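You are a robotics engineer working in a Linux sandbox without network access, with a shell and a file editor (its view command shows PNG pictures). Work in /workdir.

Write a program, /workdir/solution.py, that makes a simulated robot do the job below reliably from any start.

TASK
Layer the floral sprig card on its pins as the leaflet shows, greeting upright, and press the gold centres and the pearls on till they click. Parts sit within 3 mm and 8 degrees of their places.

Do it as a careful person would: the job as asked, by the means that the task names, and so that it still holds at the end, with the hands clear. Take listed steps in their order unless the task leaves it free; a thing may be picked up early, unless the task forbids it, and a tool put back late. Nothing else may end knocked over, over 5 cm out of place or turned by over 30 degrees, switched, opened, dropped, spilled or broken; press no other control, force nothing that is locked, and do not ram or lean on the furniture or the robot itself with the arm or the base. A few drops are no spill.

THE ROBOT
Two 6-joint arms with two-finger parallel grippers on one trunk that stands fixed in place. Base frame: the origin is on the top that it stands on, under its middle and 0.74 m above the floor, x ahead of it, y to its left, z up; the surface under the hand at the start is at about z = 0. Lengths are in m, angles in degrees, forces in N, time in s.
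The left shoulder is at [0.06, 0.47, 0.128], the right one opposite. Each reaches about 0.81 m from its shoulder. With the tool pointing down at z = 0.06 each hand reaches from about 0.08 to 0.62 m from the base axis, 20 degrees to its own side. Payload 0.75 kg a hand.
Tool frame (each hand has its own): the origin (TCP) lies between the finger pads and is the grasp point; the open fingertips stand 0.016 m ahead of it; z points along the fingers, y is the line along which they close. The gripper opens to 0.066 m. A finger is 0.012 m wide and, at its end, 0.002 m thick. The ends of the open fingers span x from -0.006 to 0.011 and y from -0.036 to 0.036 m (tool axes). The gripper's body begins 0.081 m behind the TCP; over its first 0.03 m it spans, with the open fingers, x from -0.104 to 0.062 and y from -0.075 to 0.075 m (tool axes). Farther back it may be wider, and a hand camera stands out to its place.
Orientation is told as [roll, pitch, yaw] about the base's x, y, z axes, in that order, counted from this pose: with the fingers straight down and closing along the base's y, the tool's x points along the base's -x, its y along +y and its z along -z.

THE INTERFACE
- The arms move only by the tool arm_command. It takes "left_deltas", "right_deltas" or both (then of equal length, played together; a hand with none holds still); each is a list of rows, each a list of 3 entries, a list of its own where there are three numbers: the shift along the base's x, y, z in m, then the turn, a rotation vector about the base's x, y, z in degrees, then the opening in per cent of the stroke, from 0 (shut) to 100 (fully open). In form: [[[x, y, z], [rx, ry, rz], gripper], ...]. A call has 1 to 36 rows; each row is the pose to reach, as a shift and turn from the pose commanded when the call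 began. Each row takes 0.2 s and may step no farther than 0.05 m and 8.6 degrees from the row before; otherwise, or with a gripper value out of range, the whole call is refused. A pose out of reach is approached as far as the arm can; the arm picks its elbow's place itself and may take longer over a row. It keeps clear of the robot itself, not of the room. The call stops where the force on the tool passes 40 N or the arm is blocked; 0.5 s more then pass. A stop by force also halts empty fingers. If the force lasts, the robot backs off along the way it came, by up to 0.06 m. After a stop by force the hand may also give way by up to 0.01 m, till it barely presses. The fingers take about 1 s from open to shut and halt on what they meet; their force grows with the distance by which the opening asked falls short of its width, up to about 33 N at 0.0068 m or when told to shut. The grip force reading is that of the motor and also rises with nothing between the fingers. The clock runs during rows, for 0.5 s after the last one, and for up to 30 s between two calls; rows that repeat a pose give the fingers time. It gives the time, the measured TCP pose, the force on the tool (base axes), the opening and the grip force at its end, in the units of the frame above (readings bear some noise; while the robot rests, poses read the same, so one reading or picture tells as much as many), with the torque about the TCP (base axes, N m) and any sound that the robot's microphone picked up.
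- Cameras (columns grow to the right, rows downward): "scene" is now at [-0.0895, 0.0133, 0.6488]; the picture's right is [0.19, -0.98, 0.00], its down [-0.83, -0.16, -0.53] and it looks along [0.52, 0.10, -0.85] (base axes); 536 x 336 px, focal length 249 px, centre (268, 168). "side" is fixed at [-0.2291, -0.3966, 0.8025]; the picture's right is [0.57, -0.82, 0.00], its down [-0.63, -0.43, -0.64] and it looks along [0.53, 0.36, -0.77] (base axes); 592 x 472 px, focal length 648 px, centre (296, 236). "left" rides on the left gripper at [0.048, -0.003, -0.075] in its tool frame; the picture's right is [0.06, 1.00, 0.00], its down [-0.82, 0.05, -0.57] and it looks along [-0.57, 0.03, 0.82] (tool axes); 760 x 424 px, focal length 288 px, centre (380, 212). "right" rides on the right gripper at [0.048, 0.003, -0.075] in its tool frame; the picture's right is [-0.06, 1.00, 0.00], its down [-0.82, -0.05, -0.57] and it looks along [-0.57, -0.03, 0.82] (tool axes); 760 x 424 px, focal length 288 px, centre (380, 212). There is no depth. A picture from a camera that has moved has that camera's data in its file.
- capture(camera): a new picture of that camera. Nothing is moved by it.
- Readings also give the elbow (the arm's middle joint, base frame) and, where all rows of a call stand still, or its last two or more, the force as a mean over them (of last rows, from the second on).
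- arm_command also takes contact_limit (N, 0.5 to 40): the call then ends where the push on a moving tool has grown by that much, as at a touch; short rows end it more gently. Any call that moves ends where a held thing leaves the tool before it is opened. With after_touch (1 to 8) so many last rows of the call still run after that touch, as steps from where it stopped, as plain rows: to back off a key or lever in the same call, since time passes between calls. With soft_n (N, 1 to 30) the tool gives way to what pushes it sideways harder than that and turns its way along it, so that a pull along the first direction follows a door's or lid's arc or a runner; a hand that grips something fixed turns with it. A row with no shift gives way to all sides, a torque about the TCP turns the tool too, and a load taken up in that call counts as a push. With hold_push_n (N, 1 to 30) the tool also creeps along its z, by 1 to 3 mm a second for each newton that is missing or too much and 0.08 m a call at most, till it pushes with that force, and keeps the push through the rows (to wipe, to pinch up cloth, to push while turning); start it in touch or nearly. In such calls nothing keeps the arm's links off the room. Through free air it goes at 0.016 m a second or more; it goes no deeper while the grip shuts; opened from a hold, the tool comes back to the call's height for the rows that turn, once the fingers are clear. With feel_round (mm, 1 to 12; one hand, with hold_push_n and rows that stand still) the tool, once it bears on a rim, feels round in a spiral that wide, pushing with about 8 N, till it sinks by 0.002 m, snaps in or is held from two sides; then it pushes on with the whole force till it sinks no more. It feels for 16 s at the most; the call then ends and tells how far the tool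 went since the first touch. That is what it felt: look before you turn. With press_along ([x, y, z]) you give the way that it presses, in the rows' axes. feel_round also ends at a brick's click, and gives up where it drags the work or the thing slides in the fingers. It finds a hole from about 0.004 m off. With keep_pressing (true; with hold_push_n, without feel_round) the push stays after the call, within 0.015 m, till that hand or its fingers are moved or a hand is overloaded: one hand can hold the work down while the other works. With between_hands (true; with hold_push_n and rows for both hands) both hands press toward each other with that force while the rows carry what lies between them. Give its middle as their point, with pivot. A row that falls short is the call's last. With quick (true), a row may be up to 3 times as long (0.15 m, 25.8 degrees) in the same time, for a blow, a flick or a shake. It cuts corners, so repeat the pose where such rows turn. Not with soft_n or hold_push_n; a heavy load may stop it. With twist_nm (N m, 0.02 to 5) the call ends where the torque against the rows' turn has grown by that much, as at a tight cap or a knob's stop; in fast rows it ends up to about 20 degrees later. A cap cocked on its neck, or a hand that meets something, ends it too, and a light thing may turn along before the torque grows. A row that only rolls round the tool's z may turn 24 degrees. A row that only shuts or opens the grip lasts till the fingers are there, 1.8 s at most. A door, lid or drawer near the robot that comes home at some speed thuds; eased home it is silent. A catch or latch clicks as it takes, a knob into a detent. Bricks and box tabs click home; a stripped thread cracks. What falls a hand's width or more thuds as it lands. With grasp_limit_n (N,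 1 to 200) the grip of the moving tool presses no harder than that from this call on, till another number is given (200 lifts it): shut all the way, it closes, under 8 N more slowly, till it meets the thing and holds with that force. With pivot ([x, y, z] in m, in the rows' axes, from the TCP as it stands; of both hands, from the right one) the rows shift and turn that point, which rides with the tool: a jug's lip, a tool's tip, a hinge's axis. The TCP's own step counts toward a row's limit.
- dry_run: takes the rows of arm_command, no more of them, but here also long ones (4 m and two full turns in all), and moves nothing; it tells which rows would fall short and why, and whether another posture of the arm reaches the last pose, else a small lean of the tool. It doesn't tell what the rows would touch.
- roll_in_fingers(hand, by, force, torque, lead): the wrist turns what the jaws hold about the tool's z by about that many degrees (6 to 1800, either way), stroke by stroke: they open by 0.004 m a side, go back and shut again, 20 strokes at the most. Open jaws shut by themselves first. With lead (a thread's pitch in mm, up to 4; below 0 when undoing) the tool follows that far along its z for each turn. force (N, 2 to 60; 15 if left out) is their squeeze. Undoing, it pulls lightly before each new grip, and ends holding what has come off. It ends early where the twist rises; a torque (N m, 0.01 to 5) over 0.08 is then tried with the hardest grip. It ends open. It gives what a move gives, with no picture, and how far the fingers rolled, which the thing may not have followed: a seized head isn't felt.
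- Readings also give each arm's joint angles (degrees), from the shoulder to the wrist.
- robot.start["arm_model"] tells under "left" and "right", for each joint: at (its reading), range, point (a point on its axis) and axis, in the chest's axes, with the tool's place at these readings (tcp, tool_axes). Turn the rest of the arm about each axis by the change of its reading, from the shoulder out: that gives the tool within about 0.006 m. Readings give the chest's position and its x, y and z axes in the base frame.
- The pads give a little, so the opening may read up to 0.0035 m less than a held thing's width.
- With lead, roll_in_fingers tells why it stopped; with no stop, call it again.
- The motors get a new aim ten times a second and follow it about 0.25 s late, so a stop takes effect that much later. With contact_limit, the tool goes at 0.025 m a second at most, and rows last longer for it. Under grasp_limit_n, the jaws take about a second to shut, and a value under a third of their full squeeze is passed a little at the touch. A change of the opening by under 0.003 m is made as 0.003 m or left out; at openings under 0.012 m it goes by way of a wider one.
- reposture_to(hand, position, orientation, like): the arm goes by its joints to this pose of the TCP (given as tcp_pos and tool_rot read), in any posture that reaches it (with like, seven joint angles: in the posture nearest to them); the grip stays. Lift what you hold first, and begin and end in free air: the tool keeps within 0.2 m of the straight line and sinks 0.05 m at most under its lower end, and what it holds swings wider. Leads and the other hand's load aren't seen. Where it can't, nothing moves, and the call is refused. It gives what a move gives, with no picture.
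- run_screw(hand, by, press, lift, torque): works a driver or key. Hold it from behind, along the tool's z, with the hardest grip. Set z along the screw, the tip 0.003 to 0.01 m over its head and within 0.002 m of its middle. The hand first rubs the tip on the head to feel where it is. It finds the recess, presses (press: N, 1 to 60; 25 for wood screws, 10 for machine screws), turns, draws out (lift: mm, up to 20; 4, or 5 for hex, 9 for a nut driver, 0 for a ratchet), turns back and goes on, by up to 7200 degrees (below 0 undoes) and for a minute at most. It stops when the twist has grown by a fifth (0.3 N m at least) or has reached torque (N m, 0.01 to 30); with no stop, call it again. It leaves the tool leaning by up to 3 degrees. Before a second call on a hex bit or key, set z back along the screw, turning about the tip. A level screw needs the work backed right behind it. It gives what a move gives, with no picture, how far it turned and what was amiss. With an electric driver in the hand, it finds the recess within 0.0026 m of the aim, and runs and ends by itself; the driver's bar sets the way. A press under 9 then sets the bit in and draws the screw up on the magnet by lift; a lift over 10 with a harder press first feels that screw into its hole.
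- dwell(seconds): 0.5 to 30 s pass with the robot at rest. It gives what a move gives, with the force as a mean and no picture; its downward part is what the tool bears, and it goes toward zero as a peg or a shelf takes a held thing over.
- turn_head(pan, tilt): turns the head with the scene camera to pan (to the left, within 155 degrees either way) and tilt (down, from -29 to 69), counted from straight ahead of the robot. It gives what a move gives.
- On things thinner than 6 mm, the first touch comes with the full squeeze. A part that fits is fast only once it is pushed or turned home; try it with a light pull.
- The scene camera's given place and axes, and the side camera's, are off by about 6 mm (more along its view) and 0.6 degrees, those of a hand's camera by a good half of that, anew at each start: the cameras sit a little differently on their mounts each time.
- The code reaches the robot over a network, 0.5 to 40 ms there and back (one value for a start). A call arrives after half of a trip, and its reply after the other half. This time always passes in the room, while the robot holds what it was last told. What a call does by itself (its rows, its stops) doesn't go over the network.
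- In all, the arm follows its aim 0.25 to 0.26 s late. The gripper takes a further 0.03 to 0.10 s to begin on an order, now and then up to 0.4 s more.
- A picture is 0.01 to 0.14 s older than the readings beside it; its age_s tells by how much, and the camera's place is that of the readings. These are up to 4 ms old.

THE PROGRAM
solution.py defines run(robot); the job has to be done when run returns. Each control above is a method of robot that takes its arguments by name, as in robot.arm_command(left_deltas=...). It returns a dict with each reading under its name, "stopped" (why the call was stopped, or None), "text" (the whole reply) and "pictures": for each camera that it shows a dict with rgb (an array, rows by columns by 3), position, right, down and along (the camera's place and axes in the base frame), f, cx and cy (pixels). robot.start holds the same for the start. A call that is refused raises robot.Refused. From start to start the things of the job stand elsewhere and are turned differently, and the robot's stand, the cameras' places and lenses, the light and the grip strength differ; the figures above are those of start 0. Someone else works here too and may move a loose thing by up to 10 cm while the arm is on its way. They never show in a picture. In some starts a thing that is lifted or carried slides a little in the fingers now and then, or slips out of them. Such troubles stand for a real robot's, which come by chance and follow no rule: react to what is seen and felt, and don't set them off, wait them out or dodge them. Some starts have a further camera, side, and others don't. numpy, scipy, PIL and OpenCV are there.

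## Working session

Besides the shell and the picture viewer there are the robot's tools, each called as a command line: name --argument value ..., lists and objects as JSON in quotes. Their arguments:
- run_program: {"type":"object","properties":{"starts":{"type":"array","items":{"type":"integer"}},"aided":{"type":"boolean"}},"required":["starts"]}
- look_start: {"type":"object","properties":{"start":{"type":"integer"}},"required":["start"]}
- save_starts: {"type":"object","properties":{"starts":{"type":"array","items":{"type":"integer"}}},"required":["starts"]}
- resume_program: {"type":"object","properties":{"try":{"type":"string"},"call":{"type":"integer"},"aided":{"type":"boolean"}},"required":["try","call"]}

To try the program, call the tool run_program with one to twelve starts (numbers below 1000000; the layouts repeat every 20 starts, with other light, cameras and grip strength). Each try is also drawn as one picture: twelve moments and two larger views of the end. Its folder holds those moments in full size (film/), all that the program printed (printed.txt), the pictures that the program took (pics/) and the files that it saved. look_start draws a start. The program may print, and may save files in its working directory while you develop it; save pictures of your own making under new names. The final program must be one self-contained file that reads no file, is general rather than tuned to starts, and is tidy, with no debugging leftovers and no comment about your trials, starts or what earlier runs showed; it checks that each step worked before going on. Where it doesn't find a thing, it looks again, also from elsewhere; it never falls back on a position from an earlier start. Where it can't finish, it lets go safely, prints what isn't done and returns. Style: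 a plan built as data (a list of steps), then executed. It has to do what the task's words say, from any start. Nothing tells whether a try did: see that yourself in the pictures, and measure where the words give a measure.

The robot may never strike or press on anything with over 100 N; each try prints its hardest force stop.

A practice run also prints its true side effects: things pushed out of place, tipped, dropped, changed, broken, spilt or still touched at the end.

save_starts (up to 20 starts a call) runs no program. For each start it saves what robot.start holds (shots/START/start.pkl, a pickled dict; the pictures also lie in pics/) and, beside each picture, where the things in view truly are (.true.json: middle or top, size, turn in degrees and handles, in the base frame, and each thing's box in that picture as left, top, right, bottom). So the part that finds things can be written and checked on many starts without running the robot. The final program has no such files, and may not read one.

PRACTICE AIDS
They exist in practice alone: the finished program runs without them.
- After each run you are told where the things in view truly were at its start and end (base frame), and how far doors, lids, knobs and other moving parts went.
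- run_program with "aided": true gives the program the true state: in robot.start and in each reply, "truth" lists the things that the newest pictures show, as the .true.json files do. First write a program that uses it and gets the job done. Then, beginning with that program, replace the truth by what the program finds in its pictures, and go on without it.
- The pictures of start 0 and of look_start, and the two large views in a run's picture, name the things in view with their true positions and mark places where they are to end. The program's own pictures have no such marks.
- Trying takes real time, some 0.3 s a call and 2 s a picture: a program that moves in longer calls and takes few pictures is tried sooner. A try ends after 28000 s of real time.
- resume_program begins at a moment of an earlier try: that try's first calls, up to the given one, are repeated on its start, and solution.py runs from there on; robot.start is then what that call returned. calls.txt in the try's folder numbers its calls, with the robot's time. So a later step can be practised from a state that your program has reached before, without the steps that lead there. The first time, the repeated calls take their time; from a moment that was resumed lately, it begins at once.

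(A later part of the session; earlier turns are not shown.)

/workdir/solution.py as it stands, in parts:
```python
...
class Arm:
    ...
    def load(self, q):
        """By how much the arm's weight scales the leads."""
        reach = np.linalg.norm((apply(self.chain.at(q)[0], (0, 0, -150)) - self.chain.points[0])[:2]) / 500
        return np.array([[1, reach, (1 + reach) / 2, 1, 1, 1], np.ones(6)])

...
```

```bash
cd /workdir; cat src/e_bench.py; cat dev/harness.py dev/m1.py dev/build.sh
```

```text
# ---------------------------------------------------------------- keeping track of things

REACHES = (40, 28, 20, 14, 10, 7, 5, 3, 3)
FROM_BASE = pose(rot=turn(z=90 * DEG))


def reaches_for(pixels):
    return [reach for reach in REACHES if reach <= max(pixels, 5)]


class Bench:
    """The arms, the cameras, and what they have shown of the kit."""

    def __init__(self, robot):
        self.robot, self.things = robot, kit()
        self.card, self.mat = self.things['card'], self.things['mat']
        self.rough = set()      # things that only the head has seen
        self.arms = {side: Arm(robot, side, FROM_BASE) for side in ('left', 'right')}
        for arm in self.arms.values():
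            self.park(arm)
        self.from_base = self.find_card()
        for side, old in list(self.arms.items()):
            arm = self.arms[side] = Arm(robot, side, self.from_base)
            arm.q, arm.order = old.q, old.order

    def picture(self, camera):
        return self.robot.capture(camera=camera)['pictures'][camera]

    @staticmethod
    def park(arm):
        """Takes the hand up and aside, out of the head's view and the other hand's way."""
        hand, shoulder = arm.hand, arm.chain.points[0]
        aside = down((0.85 * shoulder[0] + 0.15 * arm.from_base[0, 3], shoulder[1] + 290, 170), -90 * DEG)
        if np.linalg.norm((aside - hand)[:3, 3]) > 30:
            arm.travel(*[raised(hand, 45)] * int(hand[2, 3] < 70 and arm.posture(raised(hand, 45)) is not None), aside)
        arm.anchor()

    def find_card(self):
        """The transform from the robot's base to the card."""
        for pan, tilt_down in ((0, 60), (20, 55), (-20, 55), (0, 45)):
            self.robot.turn_head(pan=pan, tilt=tilt_down)
            picture = self.picture('scene')
            view = View(picture, grey_of(picture['rgb']), FROM_BASE @ camera_pose(picture))
            score, where = spot(view, self.card, np.array([0, 300]), (350, 250), CARD_TOP)
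            if score > 0.5:
                self.card.pose, self.card.doubt = pose((0, 0, CARD_TOP)), spread(0, 0, 0, 0)
                self.mat.pose, self.mat.doubt = pose((0, 50, 0)), spread(10, 0, 0, 2)
                return inverse(raised(where, -CARD_TOP)) @ FROM_BASE
        raise Trouble('the card was not found')

    def survey(self, wanted):
        """Seeks the wanted things in a picture from the head."""
        for arm in self.arms.values():
            self.park(arm)
        picture = self.picture('scene')
        view = View(picture, grey_of(picture['rgb']), self.from_base @ camera_pose(picture))
        mat = replace(self.mat)
        align(view, [self.card, mat], spread(15, 5, 0.6, 3), np.zeros(3), reaches_for(14))
        if self.mat.doubt[0, 0] > 9:
            self.mat.pose, self.mat.doubt = mat.pose, spread(2, 0, 0, 0.4)
        on_mat = np.zeros_like(view.free)
        fill(on_mat, view.cover(mat.shape, mat.pose))
        fill(on_mat, view.cover(rectangle(100, 75, 0, 0), self.card.pose), 0)
        view.free *= on_mat
        for thing in wanted:
            thing.pose = None
        for thing in wanted:
            score, where = spot(view, thing, mat.pose[:3, 3], (330, 135), thing.rest, self.known()[2:])
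            if score > 0.1:
                thing.pose, thing.doubt = where, spread(4, 0, 0, 5)
                self.rough.add(thing)

    def known(self):
        held = [arm.held for arm in self.arms.values()]
        return [thing for thing in self.things.values() if thing.pose is not None and thing not in held]

    def find_fingers(self, arm):
        """Learns how the camera sits on the hand from the outline of the open fingers."""
        picture = self.picture(arm.side)
        arm.grey = grey_of(picture['rgb'])
        view = View(picture, arm.grey, inverse(arm.chain.at(arm.q)[0]) @ arm.from_base @ camera_pose(picture))
        fingers = Thing('fingers', 'dark', Fingers(arm.opening), 0, np.eye(4), spread(0, 0, 0, 0))
        matches = align(view, [fingers], spread(4, 4, 0.35, 0.35), view.camera[:3, 3], REACHES)[2]
        arm.mount = view.camera
        return matches[fingers].good(0.75)

    def look(self, arm):
        """Takes a picture from the hand, and refines by it where the hand and the things in view are."""
        picture, hand, doubt = self.picture(arm.side), arm.hand, arm.doubt()
        view = View(picture, arm.grey, hand @ arm.mount)
        view.hide_fingers(hand, arm.opening)
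        if arm.held:
            view.matches[arm.held] = self.feel_grip(arm, view, hand)
            fill(view.free, view.cover(arm.held.shape, hand @ arm.grip), 0)
        marks = [thing for thing in self.known() if thing not in self.rough and view.share(thing) > 0]
        for thing in marks:
            thing.doubt = thing.doubt + spread(0.06, 0, 0, 0.1) * (thing not in (self.card, self.mat))
        unsure = np.sqrt(np.diag(doubt)) * view.focal
        reaches = reaches_for(4 * (unsure[:3].max() / (hand[2, 3] + 80) + unsure[3:].max()))
        twist, left, matches = align(view, marks, doubt, hand[:3, 3], reaches)
        view.matches.update(matches)
        arm.learn(nudged(hand, twist), twist, doubt, left)
        for thing in self.known():
            if thing in self.rough and view.share(thing) > 0.9 and view.distance(thing) < 220:
                self.examine(view, thing, 12)
        return view

    def examine(self, view, thing, radius):
        """Seeks the thing near its last place in a picture from a hand. Returns whether it is there."""
        others = [other for other in self.known()[2:] if other is not thing and other not in self.rough]
        turns = np.arange(-0.5, 0.5, 0.08) if thing.shape.period > 2 and radius < 20 else None
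        score, where = spot(view, thing, thing.pose[:3, 3], radius, thing.rest, others, None if turns is None else heading(thing.pose) + turns)
        if score < 0.15:
            return False
        trial = replace(thing, pose=where, doubt=spread(1.5, 0, 0, 5 * (thing.shape.period > 1)))
        view.matches[thing] = align(view, [trial], spread(0, 0, 0, 0), np.zeros(3), reaches_for(7))[2][trial]
        if not view.matches[thing].good():
            return False
        thing.pose, thing.doubt = trial.pose, trial.doubt + spread(0.3, 0, 0, 0.3)
        self.rough.discard(thing)
        return True

    @staticmethod
    def feel_grip(arm, view, hand):
        """Refines the pose of the held thing in the fingers."""
        to_hand = np.kron(np.eye(2), hand[:3, :3].T)
        best = None
        for slip, reach in ((spread(0.15, 0.15, 0.7, 0.7), 5), (spread(2.5, 2.5, 8, 8), 14)):
            trial = replace(arm.held, pose=hand @ arm.grip, doubt=to_hand.T @ arm.grip_doubt @ to_hand + slip)
            match = align(view, [trial], spread(0, 0, 0, 0), np.zeros(3), reaches_for(reach))[2][trial]
            if best is None or match.hits > 1.15 * best[0].hits + 3:
                best = match, trial
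        arm.grip, arm.grip_doubt = inverse(hand) @ best[1].pose, to_hand @ best[1].doubt @ to_hand.T
        return best[0]


# ---- dev harness
import pickle, time, os
np.set_printoptions(precision=2, suppress=True, linewidth=220, legacy='1.25')
VERBOSE = True
class Rec:
    def __init__(s, robot): s.r = robot; s.start = robot.start; s.Refused = robot.Refused; s.n = 0; s.npic = 0; s.looks = []; s.truth = None; s.moves = []; s.wr = []
    def __getattr__(s, k):
        if k.startswith('__'): raise AttributeError(k)
        f = getattr(s.r, k)
        def g(**kw):
            out = f(**kw); s.n += 1
            if k == 'capture': s.pic = out['pictures'][kw['camera']]; s.truth = out.get('truth'); s.npic += 1
            else:
                s.last = out
                extra = [l for l in out['text'].split('\n') if not l.startswith(('left_', 'right_', 'chest', 'head', 'clock', 'right joints', 'left joints'))]
                if extra: print('   call', s.n, extra)
            return out
        return g
_look = Bench.look
def look(b, arm, *a, **k):
    r = b.robot
    st = dict(side=arm.side, hand=arm.hand, doubt=arm.doubt(), mount=arm.mount, grey=arm.grey, opening=arm.opening, held=arm.held and arm.held.name, grip=arm.grip, grip_doubt=arm.grip_doubt,
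              things={n: (t.pose, t.doubt, t.placed) for n, t in b.things.items()}, rough=[t.name for t in b.rough], q=arm.q, args=[getattr(x, 'name', x) for x in a], other={s: (o.hand, o.held and o.held.name, o.grip, o.opening) for s, o in b.arms.items()})
    v = _look(b, arm, *a, **k)
    st.update(call=r.n, pic={**r.pic, 'rgb': cv2.imencode('.png', r.pic['rgb'])[1]}, truth=r.truth, after=arm.hand, grip_after=arm.grip, things_after={n: t.pose for n, t in b.things.items()}); r.looks.append(st)
    e = difference(arm.hand, st['hand'])
    if VERBOSE: print(f'  look {len(r.looks)-1} call {r.n} {arm.side[0]} at', arm.hand[:3, 3].round(), 'innov', e[:3], 'hits', sum(m.hits for m in v.matches.values()), '/', sum(m.shown for m in v.matches.values()),
        *(('grip', arm.grip[:3, 3], Rotation.from_matrix((arm.hand @ arm.grip)[:3, :3]).as_euler('xyz', degrees=True).round(1), v.matches[arm.held].hits, v.matches[arm.held].shown) if arm.held else ()))
    return v
Bench.look = look
_send = Arm.send
def send(a, orders, *x, **k):
    q0 = a.q; o0 = a.order; out = _send(a, orders, *x, **k)
    a.robot.moves.append((a.robot.n, a.side, len(orders), q0, o0, a.q, a.order, a.leads.mean(0), a.hand, a.force, a.opening)); a.robot.wr.append((a.side, a.order - a.q, a.chain.at(a.q)[1], a.chain.at(a.q)[0], a.force, a.from_base[:3, :3] @ out[a.side + '_wrist_torque'])); return out
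Arm.send = send
_settle = Arm.settle
def settle(a, goal, tol, *x, **k):
    n = len(a.robot.moves); pt = np.array(k.get('point', x[0] if x else (0, 0, 0)), float); e0 = apply(goal, pt) - apply(a.hand, pt); ok = _settle(a, goal, tol, *x, **k)
    E = np.array([e0] + [apply(goal, pt) - apply(m[8], pt) for m in a.robot.moves[n:]])
    if VERBOSE: print('  settle', ok, 'xy', np.hypot(E[:, 0], E[:, 1]).round(1), 'z', E[:, 2].round(1), 'rot', (difference(goal, a.hand)[3:] / DEG).round(1), 'F', a.force.round())
    return ok
Arm.settle = settle
def checkpoint(b, name):
    r = b.robot; b.robot = None
    for a in b.arms.values(): a.robot = None
    open(f'ck_{name}.pkl', 'wb').write(pickle.dumps(dump(b))); b.robot = r
    for a in b.arms.values(): a.robot = r
    print('CHECKPOINT', name, 'call', r.n)
def dump(b):
    return dict(bench={k: v for k, v in vars(b).items() if k not in ('things', 'card', 'mat', 'rough', 'arms', 'robot') and isinstance(v, (np.ndarray, int, float, str))}, things={n: {k: v for k, v in vars(t).items() if k != 'shape'} for n, t in b.things.items()}, rough=[t.name for t in b.rough],
        arms={s: {**{k: v for k, v in vars(a).items() if k not in ('robot', 'chain', 'errors', 'held')}, 'held': a.held and a.held.name, 'errors': vars(a.errors), 'chain': vars(a.chain)} for s, a in b.arms.items()})
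def restore(r, path):
    d = pickle.load(open(path, 'rb')); b = Bench.__new__(Bench); vars(b).update(d['bench']); b.robot = r; b.things = kit(); b.card, b.mat = b.things['card'], b.things['mat']
    for n, t in d['things'].items():
        if n in b.things: vars(b.things[n]).update({k: t[k] for k in ('pose', 'doubt', 'placed')})
    b.rough = {b.things[n] for n in d['rough']}; b.arms = {}
    for s, x in d['arms'].items():
        a = b.arms[s] = Arm.__new__(Arm); vars(a).update(x); a.robot = r; a.held = x['held'] and b.things[x['held']]
        a.errors = Errors(); vars(a.errors).update(x['errors']); a.chain = Chain.__new__(Chain); vars(a.chain).update(x['chain'])
    return b
def run(robot):
    r = Rec(robot); t0 = time.time()
    try: main(r)
    except Exception:
        import traceback; print(traceback.format_exc()[-1500:])
    finally:
        pickle.dump((r.looks, r.moves), open('data.pkl', 'wb')); pickle.dump(r.wr, open('wr.pkl', 'wb')); print('calls', r.n, 'pics', r.npic, 'real', round(time.time() - t0))
def span(shape, yaw, at=(0, 0)):
    p = (shape.points[:, :2] - at) @ turn(z=yaw)[:2, :2]; y = p[abs(p[:, 0]) < 6, 1]
    return np.r_[at + turn(z=yaw)[:2, 1] * (y.max() + y.min()) / 2, 0], y.max() - y.min()
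def main(r):
    b = restore(r, '/workdir/runs/011_start0/ck_cal.pkl'); a = b.arms['right']
    for name, pin, ang, hy, width, gz, seat in (('large orange', 'orange', 18, 0, 38, 5, 14.3), ('small orange', 'orange', 54, 0, 28, 5, 18.3), ('large yellow', 'yellow', 36, -18, 34, 5, 14.3), ('small yellow', 'yellow', 0, -18, 34, 5, 18.3)):
        t = b.things[name]; print(name)
        rel = (hy - ang) * DEG
        def grasp():
            yaw = -40 * DEG + wrapped(heading(t.pose) + rel + 40 * DEG, t.shape.period)
            return down(apply(t.pose, span(t.shape, yaw - heading(t.pose))[0]) + [0, 0, gz], yaw)
        print(span(t.shape, rel)); width = span(t.shape, rel)[1]
        a.travel(raised(a.hand, 10), raised(grasp(), 35), opening=60); print('travel err', difference(a.hand, raised(grasp(), 35))[:3]); v = b.look(a); print(b.examine(v, t, 25), t.pose[:3, 3], heading(t.pose) / DEG)
        a.travel(raised(grasp(), 4), opening=width + 14); b.look(a)
        a.settle(grasp(), (0.5, 1, 2, 2))
        h = a.hand; a.squeeze(6); print('width', a.opening, r.last['right_finger_force'], difference(a.hand, h)[:3])
        a.held, a.grip, a.grip_doubt = t, inverse(a.hand) @ t.pose, spread(1, 1, 3, 3); b.look(a)
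        a.settle(raised(a.hand, 8), (2, 2, 3, 3), stride=3, shake=False); a.travel(raised(a.hand, 20)); b.look(a)
        def goal(z):
            target = pose((*PINS[pin][:2], z), turn(z=ang * DEG))
            target = max((target @ pose(rot=turn(z=k * t.shape.period)) @ inverse(a.grip) for k in range(5)), key=lambda g: g[:3, 0] @ [np.cos(hy * DEG), np.sin(hy * DEG), 0])
            return target
        a.travel(raised(goal(50), 5), goal(43)); print('travel err', difference(a.hand, goal(43))[:3]); b.look(a)
        a.settle(a.swung(goal(35), 3), (0.4, 1, 2, 2), point=a.grip[:3, 3]); b.look(a)
        a.settle(a.swung(goal(35), 3), (0.4, 1, 2, 2), point=a.grip[:3, 3])
        a.swing(32.5 - (a.hand @ a.grip)[2, 3]); print('swung to', (a.hand @ a.grip)[:3, 3] - [*PINS[pin][:2], 0], a.force); b.look(a)
        a.settle(goal(seat + 3), (1.2, 1.5, 3, 3), point=a.grip[:3, 3], stride=4, shake=False); b.look(a)
        t.pose = raised(a.hand @ a.grip, 0); t.pose[2, 3] = seat; t.doubt = spread(1, 1.5, 3, 4); a.held = None
        a.fingers(a.opening + 10); a.travel(raised(a.hand, 35)); a.fingers(66); v = b.look(a)
        print('placed', t.pose[:3, 3], Rotation.from_matrix(t.pose[:3, :3]).as_euler('xyz', degrees=True), v.matches.get(t)); print(a.leads / DEG)
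#!/bin/bash
# build.sh [main file]: dev build with the harness; with no argument, the final program
cd /workdir
if [ -n "$1" ]; then cat src/[a-z]_*.py dev/harness.py dev/$1 > solution.py; else cat src/[a-z]_*.py > solution.py; fi
python3 -m py_compile solution.py
```

View /workdir/start0/pics/000_side.png

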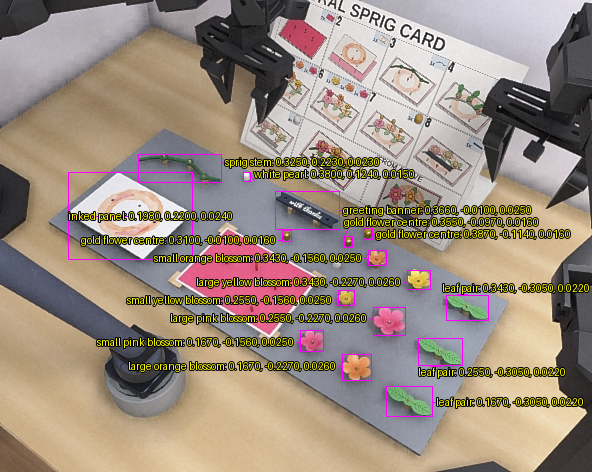

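View /workdir/start0/pics/000_left.png

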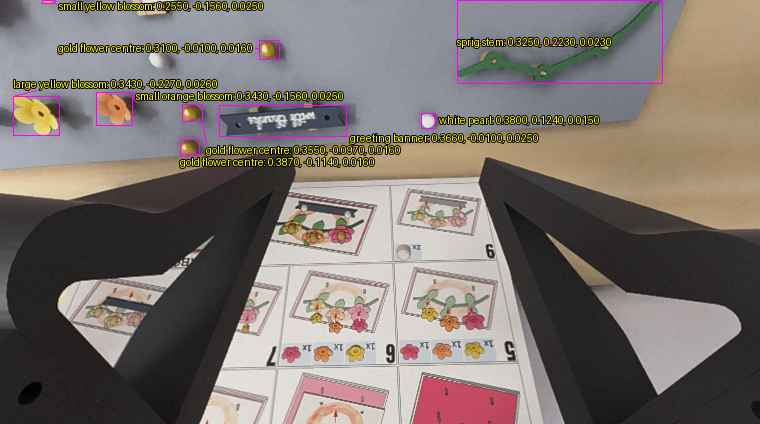

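```bash
cd /workdir; cat dev/show.py dev/mv.py dev/fake.py dev/lib.py dev/ld.py dev/m4.py; ls runs/011_start0 runs/014_start0; cat runs/011_start0/printed.txt | head -80; cat start0/pics/000_side.true.json 2>/dev/null | head -50; ls shots shots/0 shots/0/pics
```

```text
exec(open('/workdir/dev/lib.py').read())
def mkview(st,after=True):
    pic={**st['pic'],'rgb':cv2.imdecode(st['pic']['rgb'],1)}
    hand=st['after'] if after else st['hand']
    v=View(pic,st['grey'],hand@st['mount']); v.hide_fingers(hand,st['opening'])
    T=kit()
    for n,t in T.items():
        if n in st['things']:
            t.pose=st['things_after'][n] if after else st['things'][n][0]; t.doubt=st['things'][n][1]; t.placed=st['things'][n][2]
    if st['held']: T[st['held']].pose=hand@(st['grip_after'] if after else st['grip'])
    return v,T
if __name__=='__main__':
    looks,moves=load(sys.argv[1]); ims=[]
    opts=dict(a.split('=') for a in sys.argv[2:] if '=' in a); z=float(opts.get('z',1)); crop=eval(opts.get('crop','None'))
    for k in [int(a) for a in sys.argv[2:] if '=' not in a]:
        v,T=mkview(looks[k])
        if opts.get('raw'): v.free[:]=1; T={}
        im=draw(v,T.values(),z)
        if not opts.get('raw'):
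            for p in PINS.values():
                px=v.project(np.array([p]))[0]
                if abs(px).max()<2000: cv2.circle(im,tuple(np.round(((px+.5)*z-.5)*16).astype(int)),24,(0,0,255),-1,cv2.LINE_AA,4)
        if crop: im=im[int(crop[1]*z):int(crop[3]*z),int(crop[0]*z):int(crop[2]*z)].copy()
        cv2.putText(im,str(k),(5,22),0,.8,(255,0,0),2); ims.append(im)
    sheet(ims,'s',int(opts.get('cols',2)),rot=False)
exec(open('/workdir/dev/lib.py').read())
looks,moves=load(sys.argv[1]); a,b=int(sys.argv[2]),int(sys.argv[3])
np.set_printoptions(formatter={'float':lambda x:f'{x:5.2f}'})
for n,side,rows,q0,o0,q,o,bias,hand,F,op in moves:
    if a<=n<=b: print(n,side[0],rows,'dord',(o-o0)/DEG,'dq',(q-q0)/DEG,'lead',(o-q)/DEG,'bias',bias/DEG,'at',*hand[:3,3].round(1),'F',*F.round().astype(int))
exec(open('/workdir/dev/lib.py').read())
class Fake:
    Refused=KeyError
    def __init__(s,k): s.start=pickle.load(open(f'/workdir/shots/{k}/start.pkl','rb'))
def from_base(k):
    T=json.load(open(glob.glob(f'/workdir/shots/{k}/pics/*scene.true.json')[0]))['things']; p=[t for t in T if t['name']=='inked panel'][0]['centre']
    return pose((1e3*p[1]-230,-(1e3*p[0]+10),0),turn(z=90*DEG))
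import sys,pickle,json,time,glob,os; sys.path.insert(0,'/workdir/dev')
exec(compile(''.join(open(f).read() for f in sorted(glob.glob('/workdir/src/[a-y]_*.py'))),'/tmp/all.py','exec')); open('/tmp/all.py','w').write(''.join(open(f).read() for f in sorted(glob.glob('/workdir/src/[a-y]_*.py'))))
from ld import sheet,load,plot
np.set_printoptions(precision=2,suppress=True,linewidth=220,legacy='1.25')
def draw(view,things,zoom=1):
    im=view.rgb.copy(); im[view.free<.5]*=np.array([1,1,1.6]); im=cv2.resize(np.clip(im,0,255).astype(np.uint8),None,fx=zoom,fy=zoom,interpolation=cv2.INTER_CUBIC)
    for t in things:
        if t.pose is None: continue
        for p in view.project(apply(t.pose,t.shape.outline(view.eye(t.pose))[0])):
            if abs(p).max()<2000: cv2.circle(im,tuple(np.round(((p+.5)*zoom-.5)*16).astype(int)),10,(0,255,255),-1,cv2.LINE_AA,4)
    return im
import pickle, numpy as np, cv2
from PIL import Image
def load(run): return pickle.load(open(f'/workdir/runs/{run}/data.pkl','rb'))
def sheet(ims,out,cols=2,scale=1.0,rot=True,crop=None):
    L=[]
    for a in ims:
        i=Image.fromarray(np.ascontiguousarray(a))
        if crop: i=i.crop(crop)
        if rot: i=i.rotate(180)
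        if scale!=1: i=i.resize((int(i.width*scale),int(i.height*scale)),Image.BICUBIC)
        L.append(i)
    w=max(i.width for i in L);h=max(i.height for i in L)
    W=Image.new('RGB',(w*cols,h*((len(L)+cols-1)//cols)))
    for j,i in enumerate(L): W.paste(i,((j%cols)*w,(j//cols)*h))
    W.save('/workdir/v/'+out+'.png')
def plot(panels,out,cols=3,W=560,H=380):
    ims=[]; COL=[(200,0,0),(0,140,0),(0,0,220),(200,120,0),(150,0,150),(0,150,150)]
    for title,series in panels:
        im=np.full((H,W,3),255,np.uint8)
        X=np.concatenate([np.asarray(s[0],float) for s in series]);Y=np.concatenate([np.asarray(s[1],float) for s in series])
        x0,x1,y0,y1=X.min(),X.max()+1e-9,Y.min(),Y.max()+1e-9
        f=lambda x,y:(int(60+(x-x0)/(x1-x0)*(W-75)),int(H-30-(y-y0)/(y1-y0)*(H-55)))
        for t in np.linspace(0,1,5):
            cv2.line(im,f(x0,y0+t*(y1-y0)),f(x1,y0+t*(y1-y0)),(220,220,220)); cv2.putText(im,f'{y0+t*(y1-y0):.2f}',(0,f(x0,y0+t*(y1-y0))[1]),0,.4,(0,0,0))
            cv2.line(im,f(x0+t*(x1-x0),y0),f(x0+t*(x1-x0),y1),(220,220,220)); cv2.putText(im,f'{x0+t*(x1-x0):.2f}',(f(x0+t*(x1-x0),y0)[0]-25,H-10),0,.4,(0,0,0))
        for s,c in zip(series,COL*5):
            pts=[f(x,y) for x,y in zip(s[0],s[1])]
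            if len(s)<3: cv2.polylines(im,[np.array(pts)],False,c,1,cv2.LINE_AA)
            for p in pts: cv2.circle(im,p,2,c,-1)
        cv2.putText(im,title,(60,15),0,.5,(0,0,0)); ims.append(im)
    sheet(ims,out,cols,rot=False)
VERBOSE = False
def span(shape, yaw, at=(0, 0)):
    p = (shape.points[:, :2] - at) @ turn(z=yaw)[:2, :2]; y = p[abs(p[:, 0]) < 6.5, 1]
    return np.r_[at + turn(z=yaw)[:2, 1] * (y.max() + y.min()) / 2, 0], y.max() - y.min()
def tr(r, name):
    return [(t['centre'], t['yaw'], t['tilt'], t['foot_top_z']) for t in (r.truth or []) if t['name'].startswith(name)]
def main(r):
    b = restore(r, '/workdir/runs/011_start0/ck_cal.pkl'); a = b.arms['right']
    for name, rel, gz, force, dx in VARIANTS:
        t = b.things[name]; rel = rel * DEG
        def grasp():
            yaw = -40 * DEG + wrapped(heading(t.pose) + rel + 40 * DEG, t.shape.period)
            return down(apply(t.pose, span(t.shape, yaw - heading(t.pose))[0]) + [0, 0, gz], yaw) @ pose((dx, 0, 0))
        width = span(t.shape, rel)[1]; print(name, rel / DEG, gz, force, 'span', width)
        a.travel(raised(a.hand, 10), raised(grasp(), 40), opening=60); v = b.look(a); b.examine(v, t, 25)
        a.travel(raised(grasp(), 4), opening=width + 14); b.look(a)
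        a.settle(grasp(), (0.7, 1, 2, 2)); h = a.hand
        a.squeeze(force); a.fingers(0); print('  width', a.opening, a.pinch, difference(a.hand, grasp())[:3])
        a.held, a.grip, a.grip_doubt = t, inverse(a.hand) @ t.pose, spread(1, 1, 3, 3); b.look(a); print('  ', tr(r, name), a.grip[:3, 3])
        try:
            a.settle(raised(a.hand, 8), (2, 2, 3, 3), stride=3, shake=False); a.travel(raised(a.hand, 12)); a.shift(np.array([0, 0, 0, .1, .1, 0]) * DEG, True); v = b.look(a)
            print('  lifted', a.opening, a.pinch, tr(r, name), a.grip[:3, 3], Rotation.from_matrix((a.hand @ a.grip)[:3, :3]).as_euler('xyz', degrees=True), v.matches[t])
            a.travel(raised(nudged(a.hand, np.r_[-36, 0, 0, 0, 0, 0]), 5), raised(nudged(a.hand, np.r_[-36, 40, 0, 0, 0, 0]), -15))
        except Trouble as e: print(e)
        a.held = None; t.pose = None; a.fingers(60); a.travel(raised(a.hand, 30))
VARIANTS = (('large orange', -18, 0, 3, 0), ('small pink', 0, 0, 3, 0), ('large pink', -18, 0, 6, 0), ('small yellow', -18, 0, 3, 0), ('large yellow', 0, 0, 3, 2), ('small orange', -18, -3, 2, 0))
runs/011_start0:
calls.txt
ck_cal.pkl
data.pkl
film
film.png
pics
printed.txt
solution.py

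runs/014_start0:
calls.txt
data.pkl
film
film.png
pics
printed.txt
solution.py
True [ 44.51  -5.96 -92.34]
True [ 43.04   3.4  -86.16]
  look 0 call 13 r at [ 26. -25.  93.] innov [  3.94 -14.83   3.13] hits 201 / 221
  look 1 call 15 r at [59. -0. 61.] innov [ 0.28 -1.06  0.02] hits 275 / 295
  look 2 call 17 r at [170.  38.  71.] innov [ 0.88 -2.15  1.12] hits 413 / 435
CHECKPOINT cal call 17
leaves 1
travel err [ 0.38  0.43 -0.56]
  look 3 call 19 r at [292. -41.  56.] innov [-0.84 -0.94  1.56] hits 450 / 494
True [295.9  -41.16  21.  ] -0.012846202893385963
  look 4 call 21 r at [296. -41.  24.] innov [-0.17 -0.01 -0.52] hits 291 / 332
  settle True xy [0.3 0.5] z [-3.6  0.6] rot [0.5 0.1 0.2] F [ 0. -1. -1.]
width 15.0 0.0 [ 0.61 -0.49  0.02]
  settle True xy [0.  1.2 0.2] z [8.  5.1 1.5] rot [-0.5 -0.8  0. ] F [-4.  3. -4.]
  look 5 call 27 r at [298. -42.  46.] innov [-0.01  0.07  0.05] hits 300 / 328 grip [-1.03  0.01 -2.12] [ 1.6 -1.5 -2.5] 70 82
travel err [-0.26 -0.99 -2.73]
  look 6 call 29 r at [-42.   3.  38.] innov [ 0.59  0.14 -0.48] hits 141 / 147 grip [-1.02  0.03 -2.2 ] [ -0.2  -0.5 -72. ] 78 81
  settle True xy [1.3 0.3 0.5 1.  0.2] z [-1.9  3.1  1.3  1.  -0.5] rot [0.5 0.1 0.1] F [-11.   4.  -2.]
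  look 7 call 34 r at [-43.   4.  36.] innov [ 0.02 -0.04  0.11] hits 139 / 145 grip [-1.02  0.04 -2.26] [ -0.8  -0.3 -72.1] 77 81
  settle True xy [0.3] z [-0.7] rot [ 0.7 -0.3  0.1] F [-11.   4.  -2.]
swung to [ 0.53 -0.27 32.49] [ 4.71 -0.87  2.3 ]
  look 8 call 36 r at [-43.   4.  30.] innov [-0.46 -0.07  0.26] hits 128 / 136 grip [-0.91  0.04 -2.22] [ -0.7  -3.1 -72. ] 75 81
  settle True xy [0.4 0.8 0.2 0.5 0.4] z [-15.4 -10.   -7.4  -3.7   0. ] rot [0.1 0.5 0. ] F [13. -4. -0.]
  look 9 call 41 r at [-42.   4.  14.] innov [ 0.56 -0.1  -0.69] hits 112 / 122 grip [-0.95  0.03 -2.31] [  0.9  -0.6 -71.9] 73 80
  look 10 call 45 r at [-41.   2.  49.] innov [ 0.23 -0.81  0.15] hits 217 / 251
placed [-42.42   4.16  16.06] [  0.27  -1.74 -71.69] Match(shown=96, hits=94)
[[-0.15 -1.85 -1.03 -0.37 -0.21 -0.27]
 [ 0.12 -0.27 -0.21  0.18  0.39  0.21]]
large orange
travel err [-1.75  1.3  -0.33]
  look 11 call 47 r at [216. -39.  61.] innov [0.5  0.44 0.03] hits 537 / 625
True [216.8  -41.15  21.  ] 0.04195045425793421
  look 12 call 49 r at [215. -40.  31.] innov [-0.35  0.11  0.02] hits 384 / 435
  settle True xy [2.7 0.4] z [-5.3  0.1] rot [0.2 0.7 0.2] F [ 3. -1.  1.]
width 39.5 0.1 [-0.07 -0.72 -0.09]
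   call 53 ['stopped in row 2 (right hand): the held thing left the tool; the commanded pose is now the measured one']
Traceback (most recent call last):
  File "solution.py", line 951, in run
    try: main(r)
         ~~~~^^^
  File "solution.py", line 971, in main
    a.settle(raised(a.hand, 8), (2, 2, 3, 3), stride=3, shake=False); a.travel(raised(a.hand, 20)); b.look(a)
    ~~~~~~~~^^^^^^^^^^^^^^^^^^^^^^^^^^^^^^^^^^^^^^^^^^^^^^^^^^^^^^^^
  File "solution.py", line 926, in settle
    n = len(a.robot.moves); pt = np.array(k.get('point', x[0] if x else (0, 0, 0)), float); e0 = apply(goal, pt) - apply(a.hand, pt); ok = _settle(a, goal, tol, *x, **k)
                                                                                                                                           ~~~~~~~^^^^^^^^^^^^^^^^^^^^^^^
  File "solution.py", line 728, in settle
    self.shift(step / max(1, abs(step).max() / (3 * DEG)), shake)
    ~~~~~~~~~~^^^^^^^^^^^^^^^^^^^^^^^^^^^^^^^^^^^^^^^^^^^^^^^^^^^
  File "solution.py", line 737, in shift
    self.send(orders + np.outer(self.SHAKE[:len(orders)], shaken))
    ~~~~~~~~~^^^^^^^^^^^^^^^^^^^^^^^^^^^^^^^^^^^^^^^^^^^^^^^^^^^^^
  File "solution.py", line 921, in send
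    q0 = a.q; o0 = a.order; out = _send(a, orders, *x, **k)
                                  ~~~~~^^^^^^^^^^^^^^^^^^^^
  File "solution.py", line 677, in send
    raise Trouble(f"the {self.side} arm was stopped: {reply['stopped']}")
<run_path>.Trouble: the right arm was stopped: stopped in row 2 (right hand): the held thing left the tool; the commanded pose is now the measured one

calls 53 pics 17 real 84
shots:
0
1
10
11
12
13
14
15
16
17
18
19
2
3
4
5
6
7
8
9

shots/0:
pics
start.pkl

shots/0/pics:
000_left.json
000_left.png
000_left.true.json
000_right.json
000_right.png
000_right.true.json
000_scene.json
000_scene.png
000_scene.true.json
000_side.json
000_side.png
000_side.true.json
```

```bash
cd /workdir; tail -45 runs/011_start0/solution.py; cat runs/011_start0/calls.txt | head -20; python3 - <<'E'
import json
T=json.load(open('/workdir/shots/0/pics/000_side.true.json'))
print(T.keys())
for t in T['things']: print({k:v for k,v in t.items() if k not in ('box',)})
E
```

```text
        arms={s: {**{k: v for k, v in vars(a).items() if k not in ('robot', 'chain', 'errors', 'held')}, 'held': a.held and a.held.name, 'errors': vars(a.errors), 'chain': vars(a.chain)} for s, a in b.arms.items()})
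def restore(r, path):
    d = pickle.load(open(path, 'rb')); b = Bench.__new__(Bench); vars(b).update(d['bench']); b.robot = r; b.things = kit(); b.card, b.mat = b.things['card'], b.things['mat']
    for n, t in d['things'].items():
        if n in b.things: vars(b.things[n]).update({k: t[k] for k in ('pose', 'doubt', 'placed')})
    b.rough = {b.things[n] for n in d['rough']}; b.arms = {}
    for s, x in d['arms'].items():
        a = b.arms[s] = Arm.__new__(Arm); vars(a).update(x); a.robot = r; a.held = x['held'] and b.things[x['held']]
        a.errors = Errors(); vars(a.errors).update(x['errors']); a.chain = Chain.__new__(Chain); vars(a.chain).update(x['chain'])
    return b
def run(robot):
    r = Rec(robot); t0 = time.time()
    try: main(r)
    except Exception:
        import traceback; print(traceback.format_exc()[-1500:])
    finally:
        pickle.dump((r.looks, r.moves), open('data.pkl', 'wb')); print('calls', r.n, 'pics', r.npic, 'real', round(time.time() - t0))
def main(r):
    b = Bench(r); b.survey(list(b.things.values())[2:]); a = b.arms['right']
    for arm in b.arms.values(): print(b.find_fingers(arm), arm.mount[:3, 3])
    for p, yaw in (((20, -10, 90), -70), ((60, 0, 60), 0), ((170, 40, 70), -20)):
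        a.travel(down(p, yaw * DEG)); b.look(a)
    checkpoint(b, 'cal')
    for name, pin, ang, hy, width, gz, seat in (('leaves 1', 'pink', 108, -72, 13.8, -1, 14.3), ('large orange', 'orange', 18, 0, 38, 5, 14.3), ('small orange', 'orange', 54, 0, 28, 5, 18.3), ('large yellow', 'yellow', 36, -18, 34, 5, 14.3)):
        t = b.things[name]; print(name)
        rel = (hy - ang) * DEG
        def grasp(): return down(t.pose[:3, 3] + [0, 0, gz], -40 * DEG + wrapped(heading(t.pose) + rel + 40 * DEG, t.shape.period))
        a.travel(raised(a.hand, 10), raised(grasp(), 35), opening=60); print('travel err', difference(a.hand, raised(grasp(), 35))[:3]); v = b.look(a); print(b.examine(v, t, 25), t.pose[:3, 3], heading(t.pose) / DEG)
        a.travel(raised(grasp(), 4), opening=width + 14); b.look(a)
        a.settle(grasp(), (0.5, 1, 2, 2))
        h = a.hand; out = a.fingers(0, grasp_limit_n=6); print('width', a.opening, r.last['right_finger_force'], difference(a.hand, h)[:3])
        a.held, a.grip, a.grip_doubt = t, inverse(a.hand) @ t.pose, spread(1, 1, 3, 3)
        a.settle(raised(a.hand, 8), (2, 2, 3, 3), stride=3, shake=False); a.travel(raised(a.hand, 20)); b.look(a)
        def goal(z):
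            target = pose((*PINS[pin][:2], z), turn(z=ang * DEG))
            target = max((target @ pose(rot=turn(z=k * t.shape.period)) @ inverse(a.grip) for k in range(5)), key=lambda g: g[:3, 0] @ [np.cos(hy * DEG), np.sin(hy * DEG), 0])
            return target
        a.travel(raised(goal(50), 5), goal(43)); print('travel err', difference(a.hand, goal(43))[:3]); b.look(a)
        a.settle(a.swung(goal(35), 3), (0.4, 1, 2, 2), point=a.grip[:3, 3]); b.look(a)
        a.settle(a.swung(goal(35), 3), (0.4, 1, 2, 2), point=a.grip[:3, 3])
        a.swing(32.5 - (a.hand @ a.grip)[2, 3]); print('swung to', (a.hand @ a.grip)[:3, 3] - [*PINS[pin][:2], 0], a.force); b.look(a)
        a.settle(goal(seat + 3), (1.2, 1.5, 3, 3), point=a.grip[:3, 3], stride=4, shake=False); b.look(a)
        t.pose = raised(a.hand @ a.grip, 0); t.pose[2, 3] = seat; t.doubt = spread(1, 1.5, 3, 4); a.held = None
        a.fingers(a.opening + 10); a.travel(raised(a.hand, 35)); a.fingers(66); v = b.look(a)
        print('placed', t.pose[:3, 3], Rotation.from_matrix(t.pose[:3, :3]).as_euler('xyz', degrees=True), v.matches.get(t)); print(a.leads / DEG)
1 3.4 s arm_command
2 4.1 s reposture_to
3 6.0 s arm_command
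4 6.8 s reposture_to
5 7.9 s turn_head
6 7.9 s capture
7 8.8 s reposture_to
8 9.5 s reposture_to
9 9.5 s capture
10 10.3 s capture
11 10.4 s capture
12 14.4 s arm_command
13 14.4 s capture
14 18.2 s arm_command
15 18.2 s capture
16 20.2 s arm_command
17 20.2 s capture
18 22.9 s arm_command
19 22.9 s capture
20 24.5 s arm_command
dict_keys(['time_s', 'things'])
{'name': 'inked panel', 'centre': [0.198, 0.22, 0.024], 'size': [0.164, 0.114, 0.002], 'yaw': -90.0, 'tilt': 0, 'foot_top_z': [0.023, 0.025]}
{'name': 'sprig stem', 'centre': [0.325, 0.223, 0.023], 'size': [0.15, 0.055, 0.003], 'yaw': -90.0, 'tilt': 0, 'foot_top_z': [0.021, 0.024]}
{'name': 'leaf pair', 'centre': [0.343, -0.305, 0.022], 'size': [0.066, 0.019, 0.002], 'yaw': -90.0, 'tilt': 0, 'foot_top_z': [0.021, 0.024]}
{'name': 'large pink blossom', 'centre': [0.255, -0.227, 0.026], 'size': [0.043, 0.044, 0.01], 'yaw': -90.0, 'tilt': 0, 'foot_top_z': [0.021, 0.031]}
{'name': 'small pink blossom', 'centre': [0.167, -0.156, 0.025], 'size': [0.031, 0.032, 0.009], 'yaw': -90.0, 'tilt': 0, 'foot_top_z': [0.021, 0.03]}
{'name': 'leaf pair', 'centre': [0.255, -0.305, 0.022], 'size': [0.066, 0.019, 0.002], 'yaw': -90.0, 'tilt': 0, 'foot_top_z': [0.021, 0.024]}
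{'name': 'large orange blossom', 'centre': [0.167, -0.227, 0.026], 'size': [0.038, 0.038, 0.01], 'yaw': -90.0, 'tilt': 0, 'foot_top_z': [0.021, 0.031]}
{'name': 'small orange blossom', 'centre': [0.343, -0.156, 0.025], 'size': [0.027, 0.028, 0.009], 'yaw': -90.0, 'tilt': 0, 'foot_top_z': [0.021, 0.03]}
{'name': 'leaf pair', 'centre': [0.167, -0.305, 0.022], 'size': [0.066, 0.019, 0.002], 'yaw': -90.0, 'tilt': 0, 'foot_top_z': [0.021, 0.024]}
{'name': 'large yellow blossom', 'centre': [0.343, -0.227, 0.026], 'size': [0.033, 0.034, 0.01], 'yaw': -90.0, 'tilt': 0, 'foot_top_z': [0.021, 0.031]}
{'name': 'small yellow blossom', 'centre': [0.255, -0.156, 0.025], 'size': [0.024, 0.024, 0.009], 'yaw': -90.0, 'tilt': 0, 'foot_top_z': [0.021, 0.03]}
{'name': 'greeting banner', 'centre': [0.366, -0.01, 0.025], 'size': [0.108, 0.018, 0.005], 'yaw': -90.0, 'tilt': 0, 'foot_top_z': [0.023, 0.028]}
{'name': 'gold flower centre', 'centre': [0.355, -0.097, 0.016], 'size': [0.013, 0.013, 0.014], 'yaw': 70.0, 'tilt': 0, 'foot_top_z': [0.009, 0.023]}
{'name': 'gold flower centre', 'centre': [0.387, -0.114, 0.016], 'size': [0.013, 0.013, 0.014], 'yaw': -179.0, 'tilt': 0, 'foot_top_z': [0.009, 0.023]}
{'name': 'gold flower centre', 'centre': [0.31, -0.01, 0.016], 'size': [0.013, 0.013, 0.014], 'yaw': -90.0, 'tilt': 0, 'foot_top_z': [0.009, 0.023]}
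{'name': 'white pearl', 'centre': [0.38, 0.124, 0.015], 'size': [0.012, 0.012, 0.012], 'yaw': 123.0, 'tilt': 0, 'foot_top_z': [0.009, 0.021]}
```

```bash
cd /workdir; python3 dev/show.py 011_start0 0 2 11 10 raw=1
```

```text
(no output)
```

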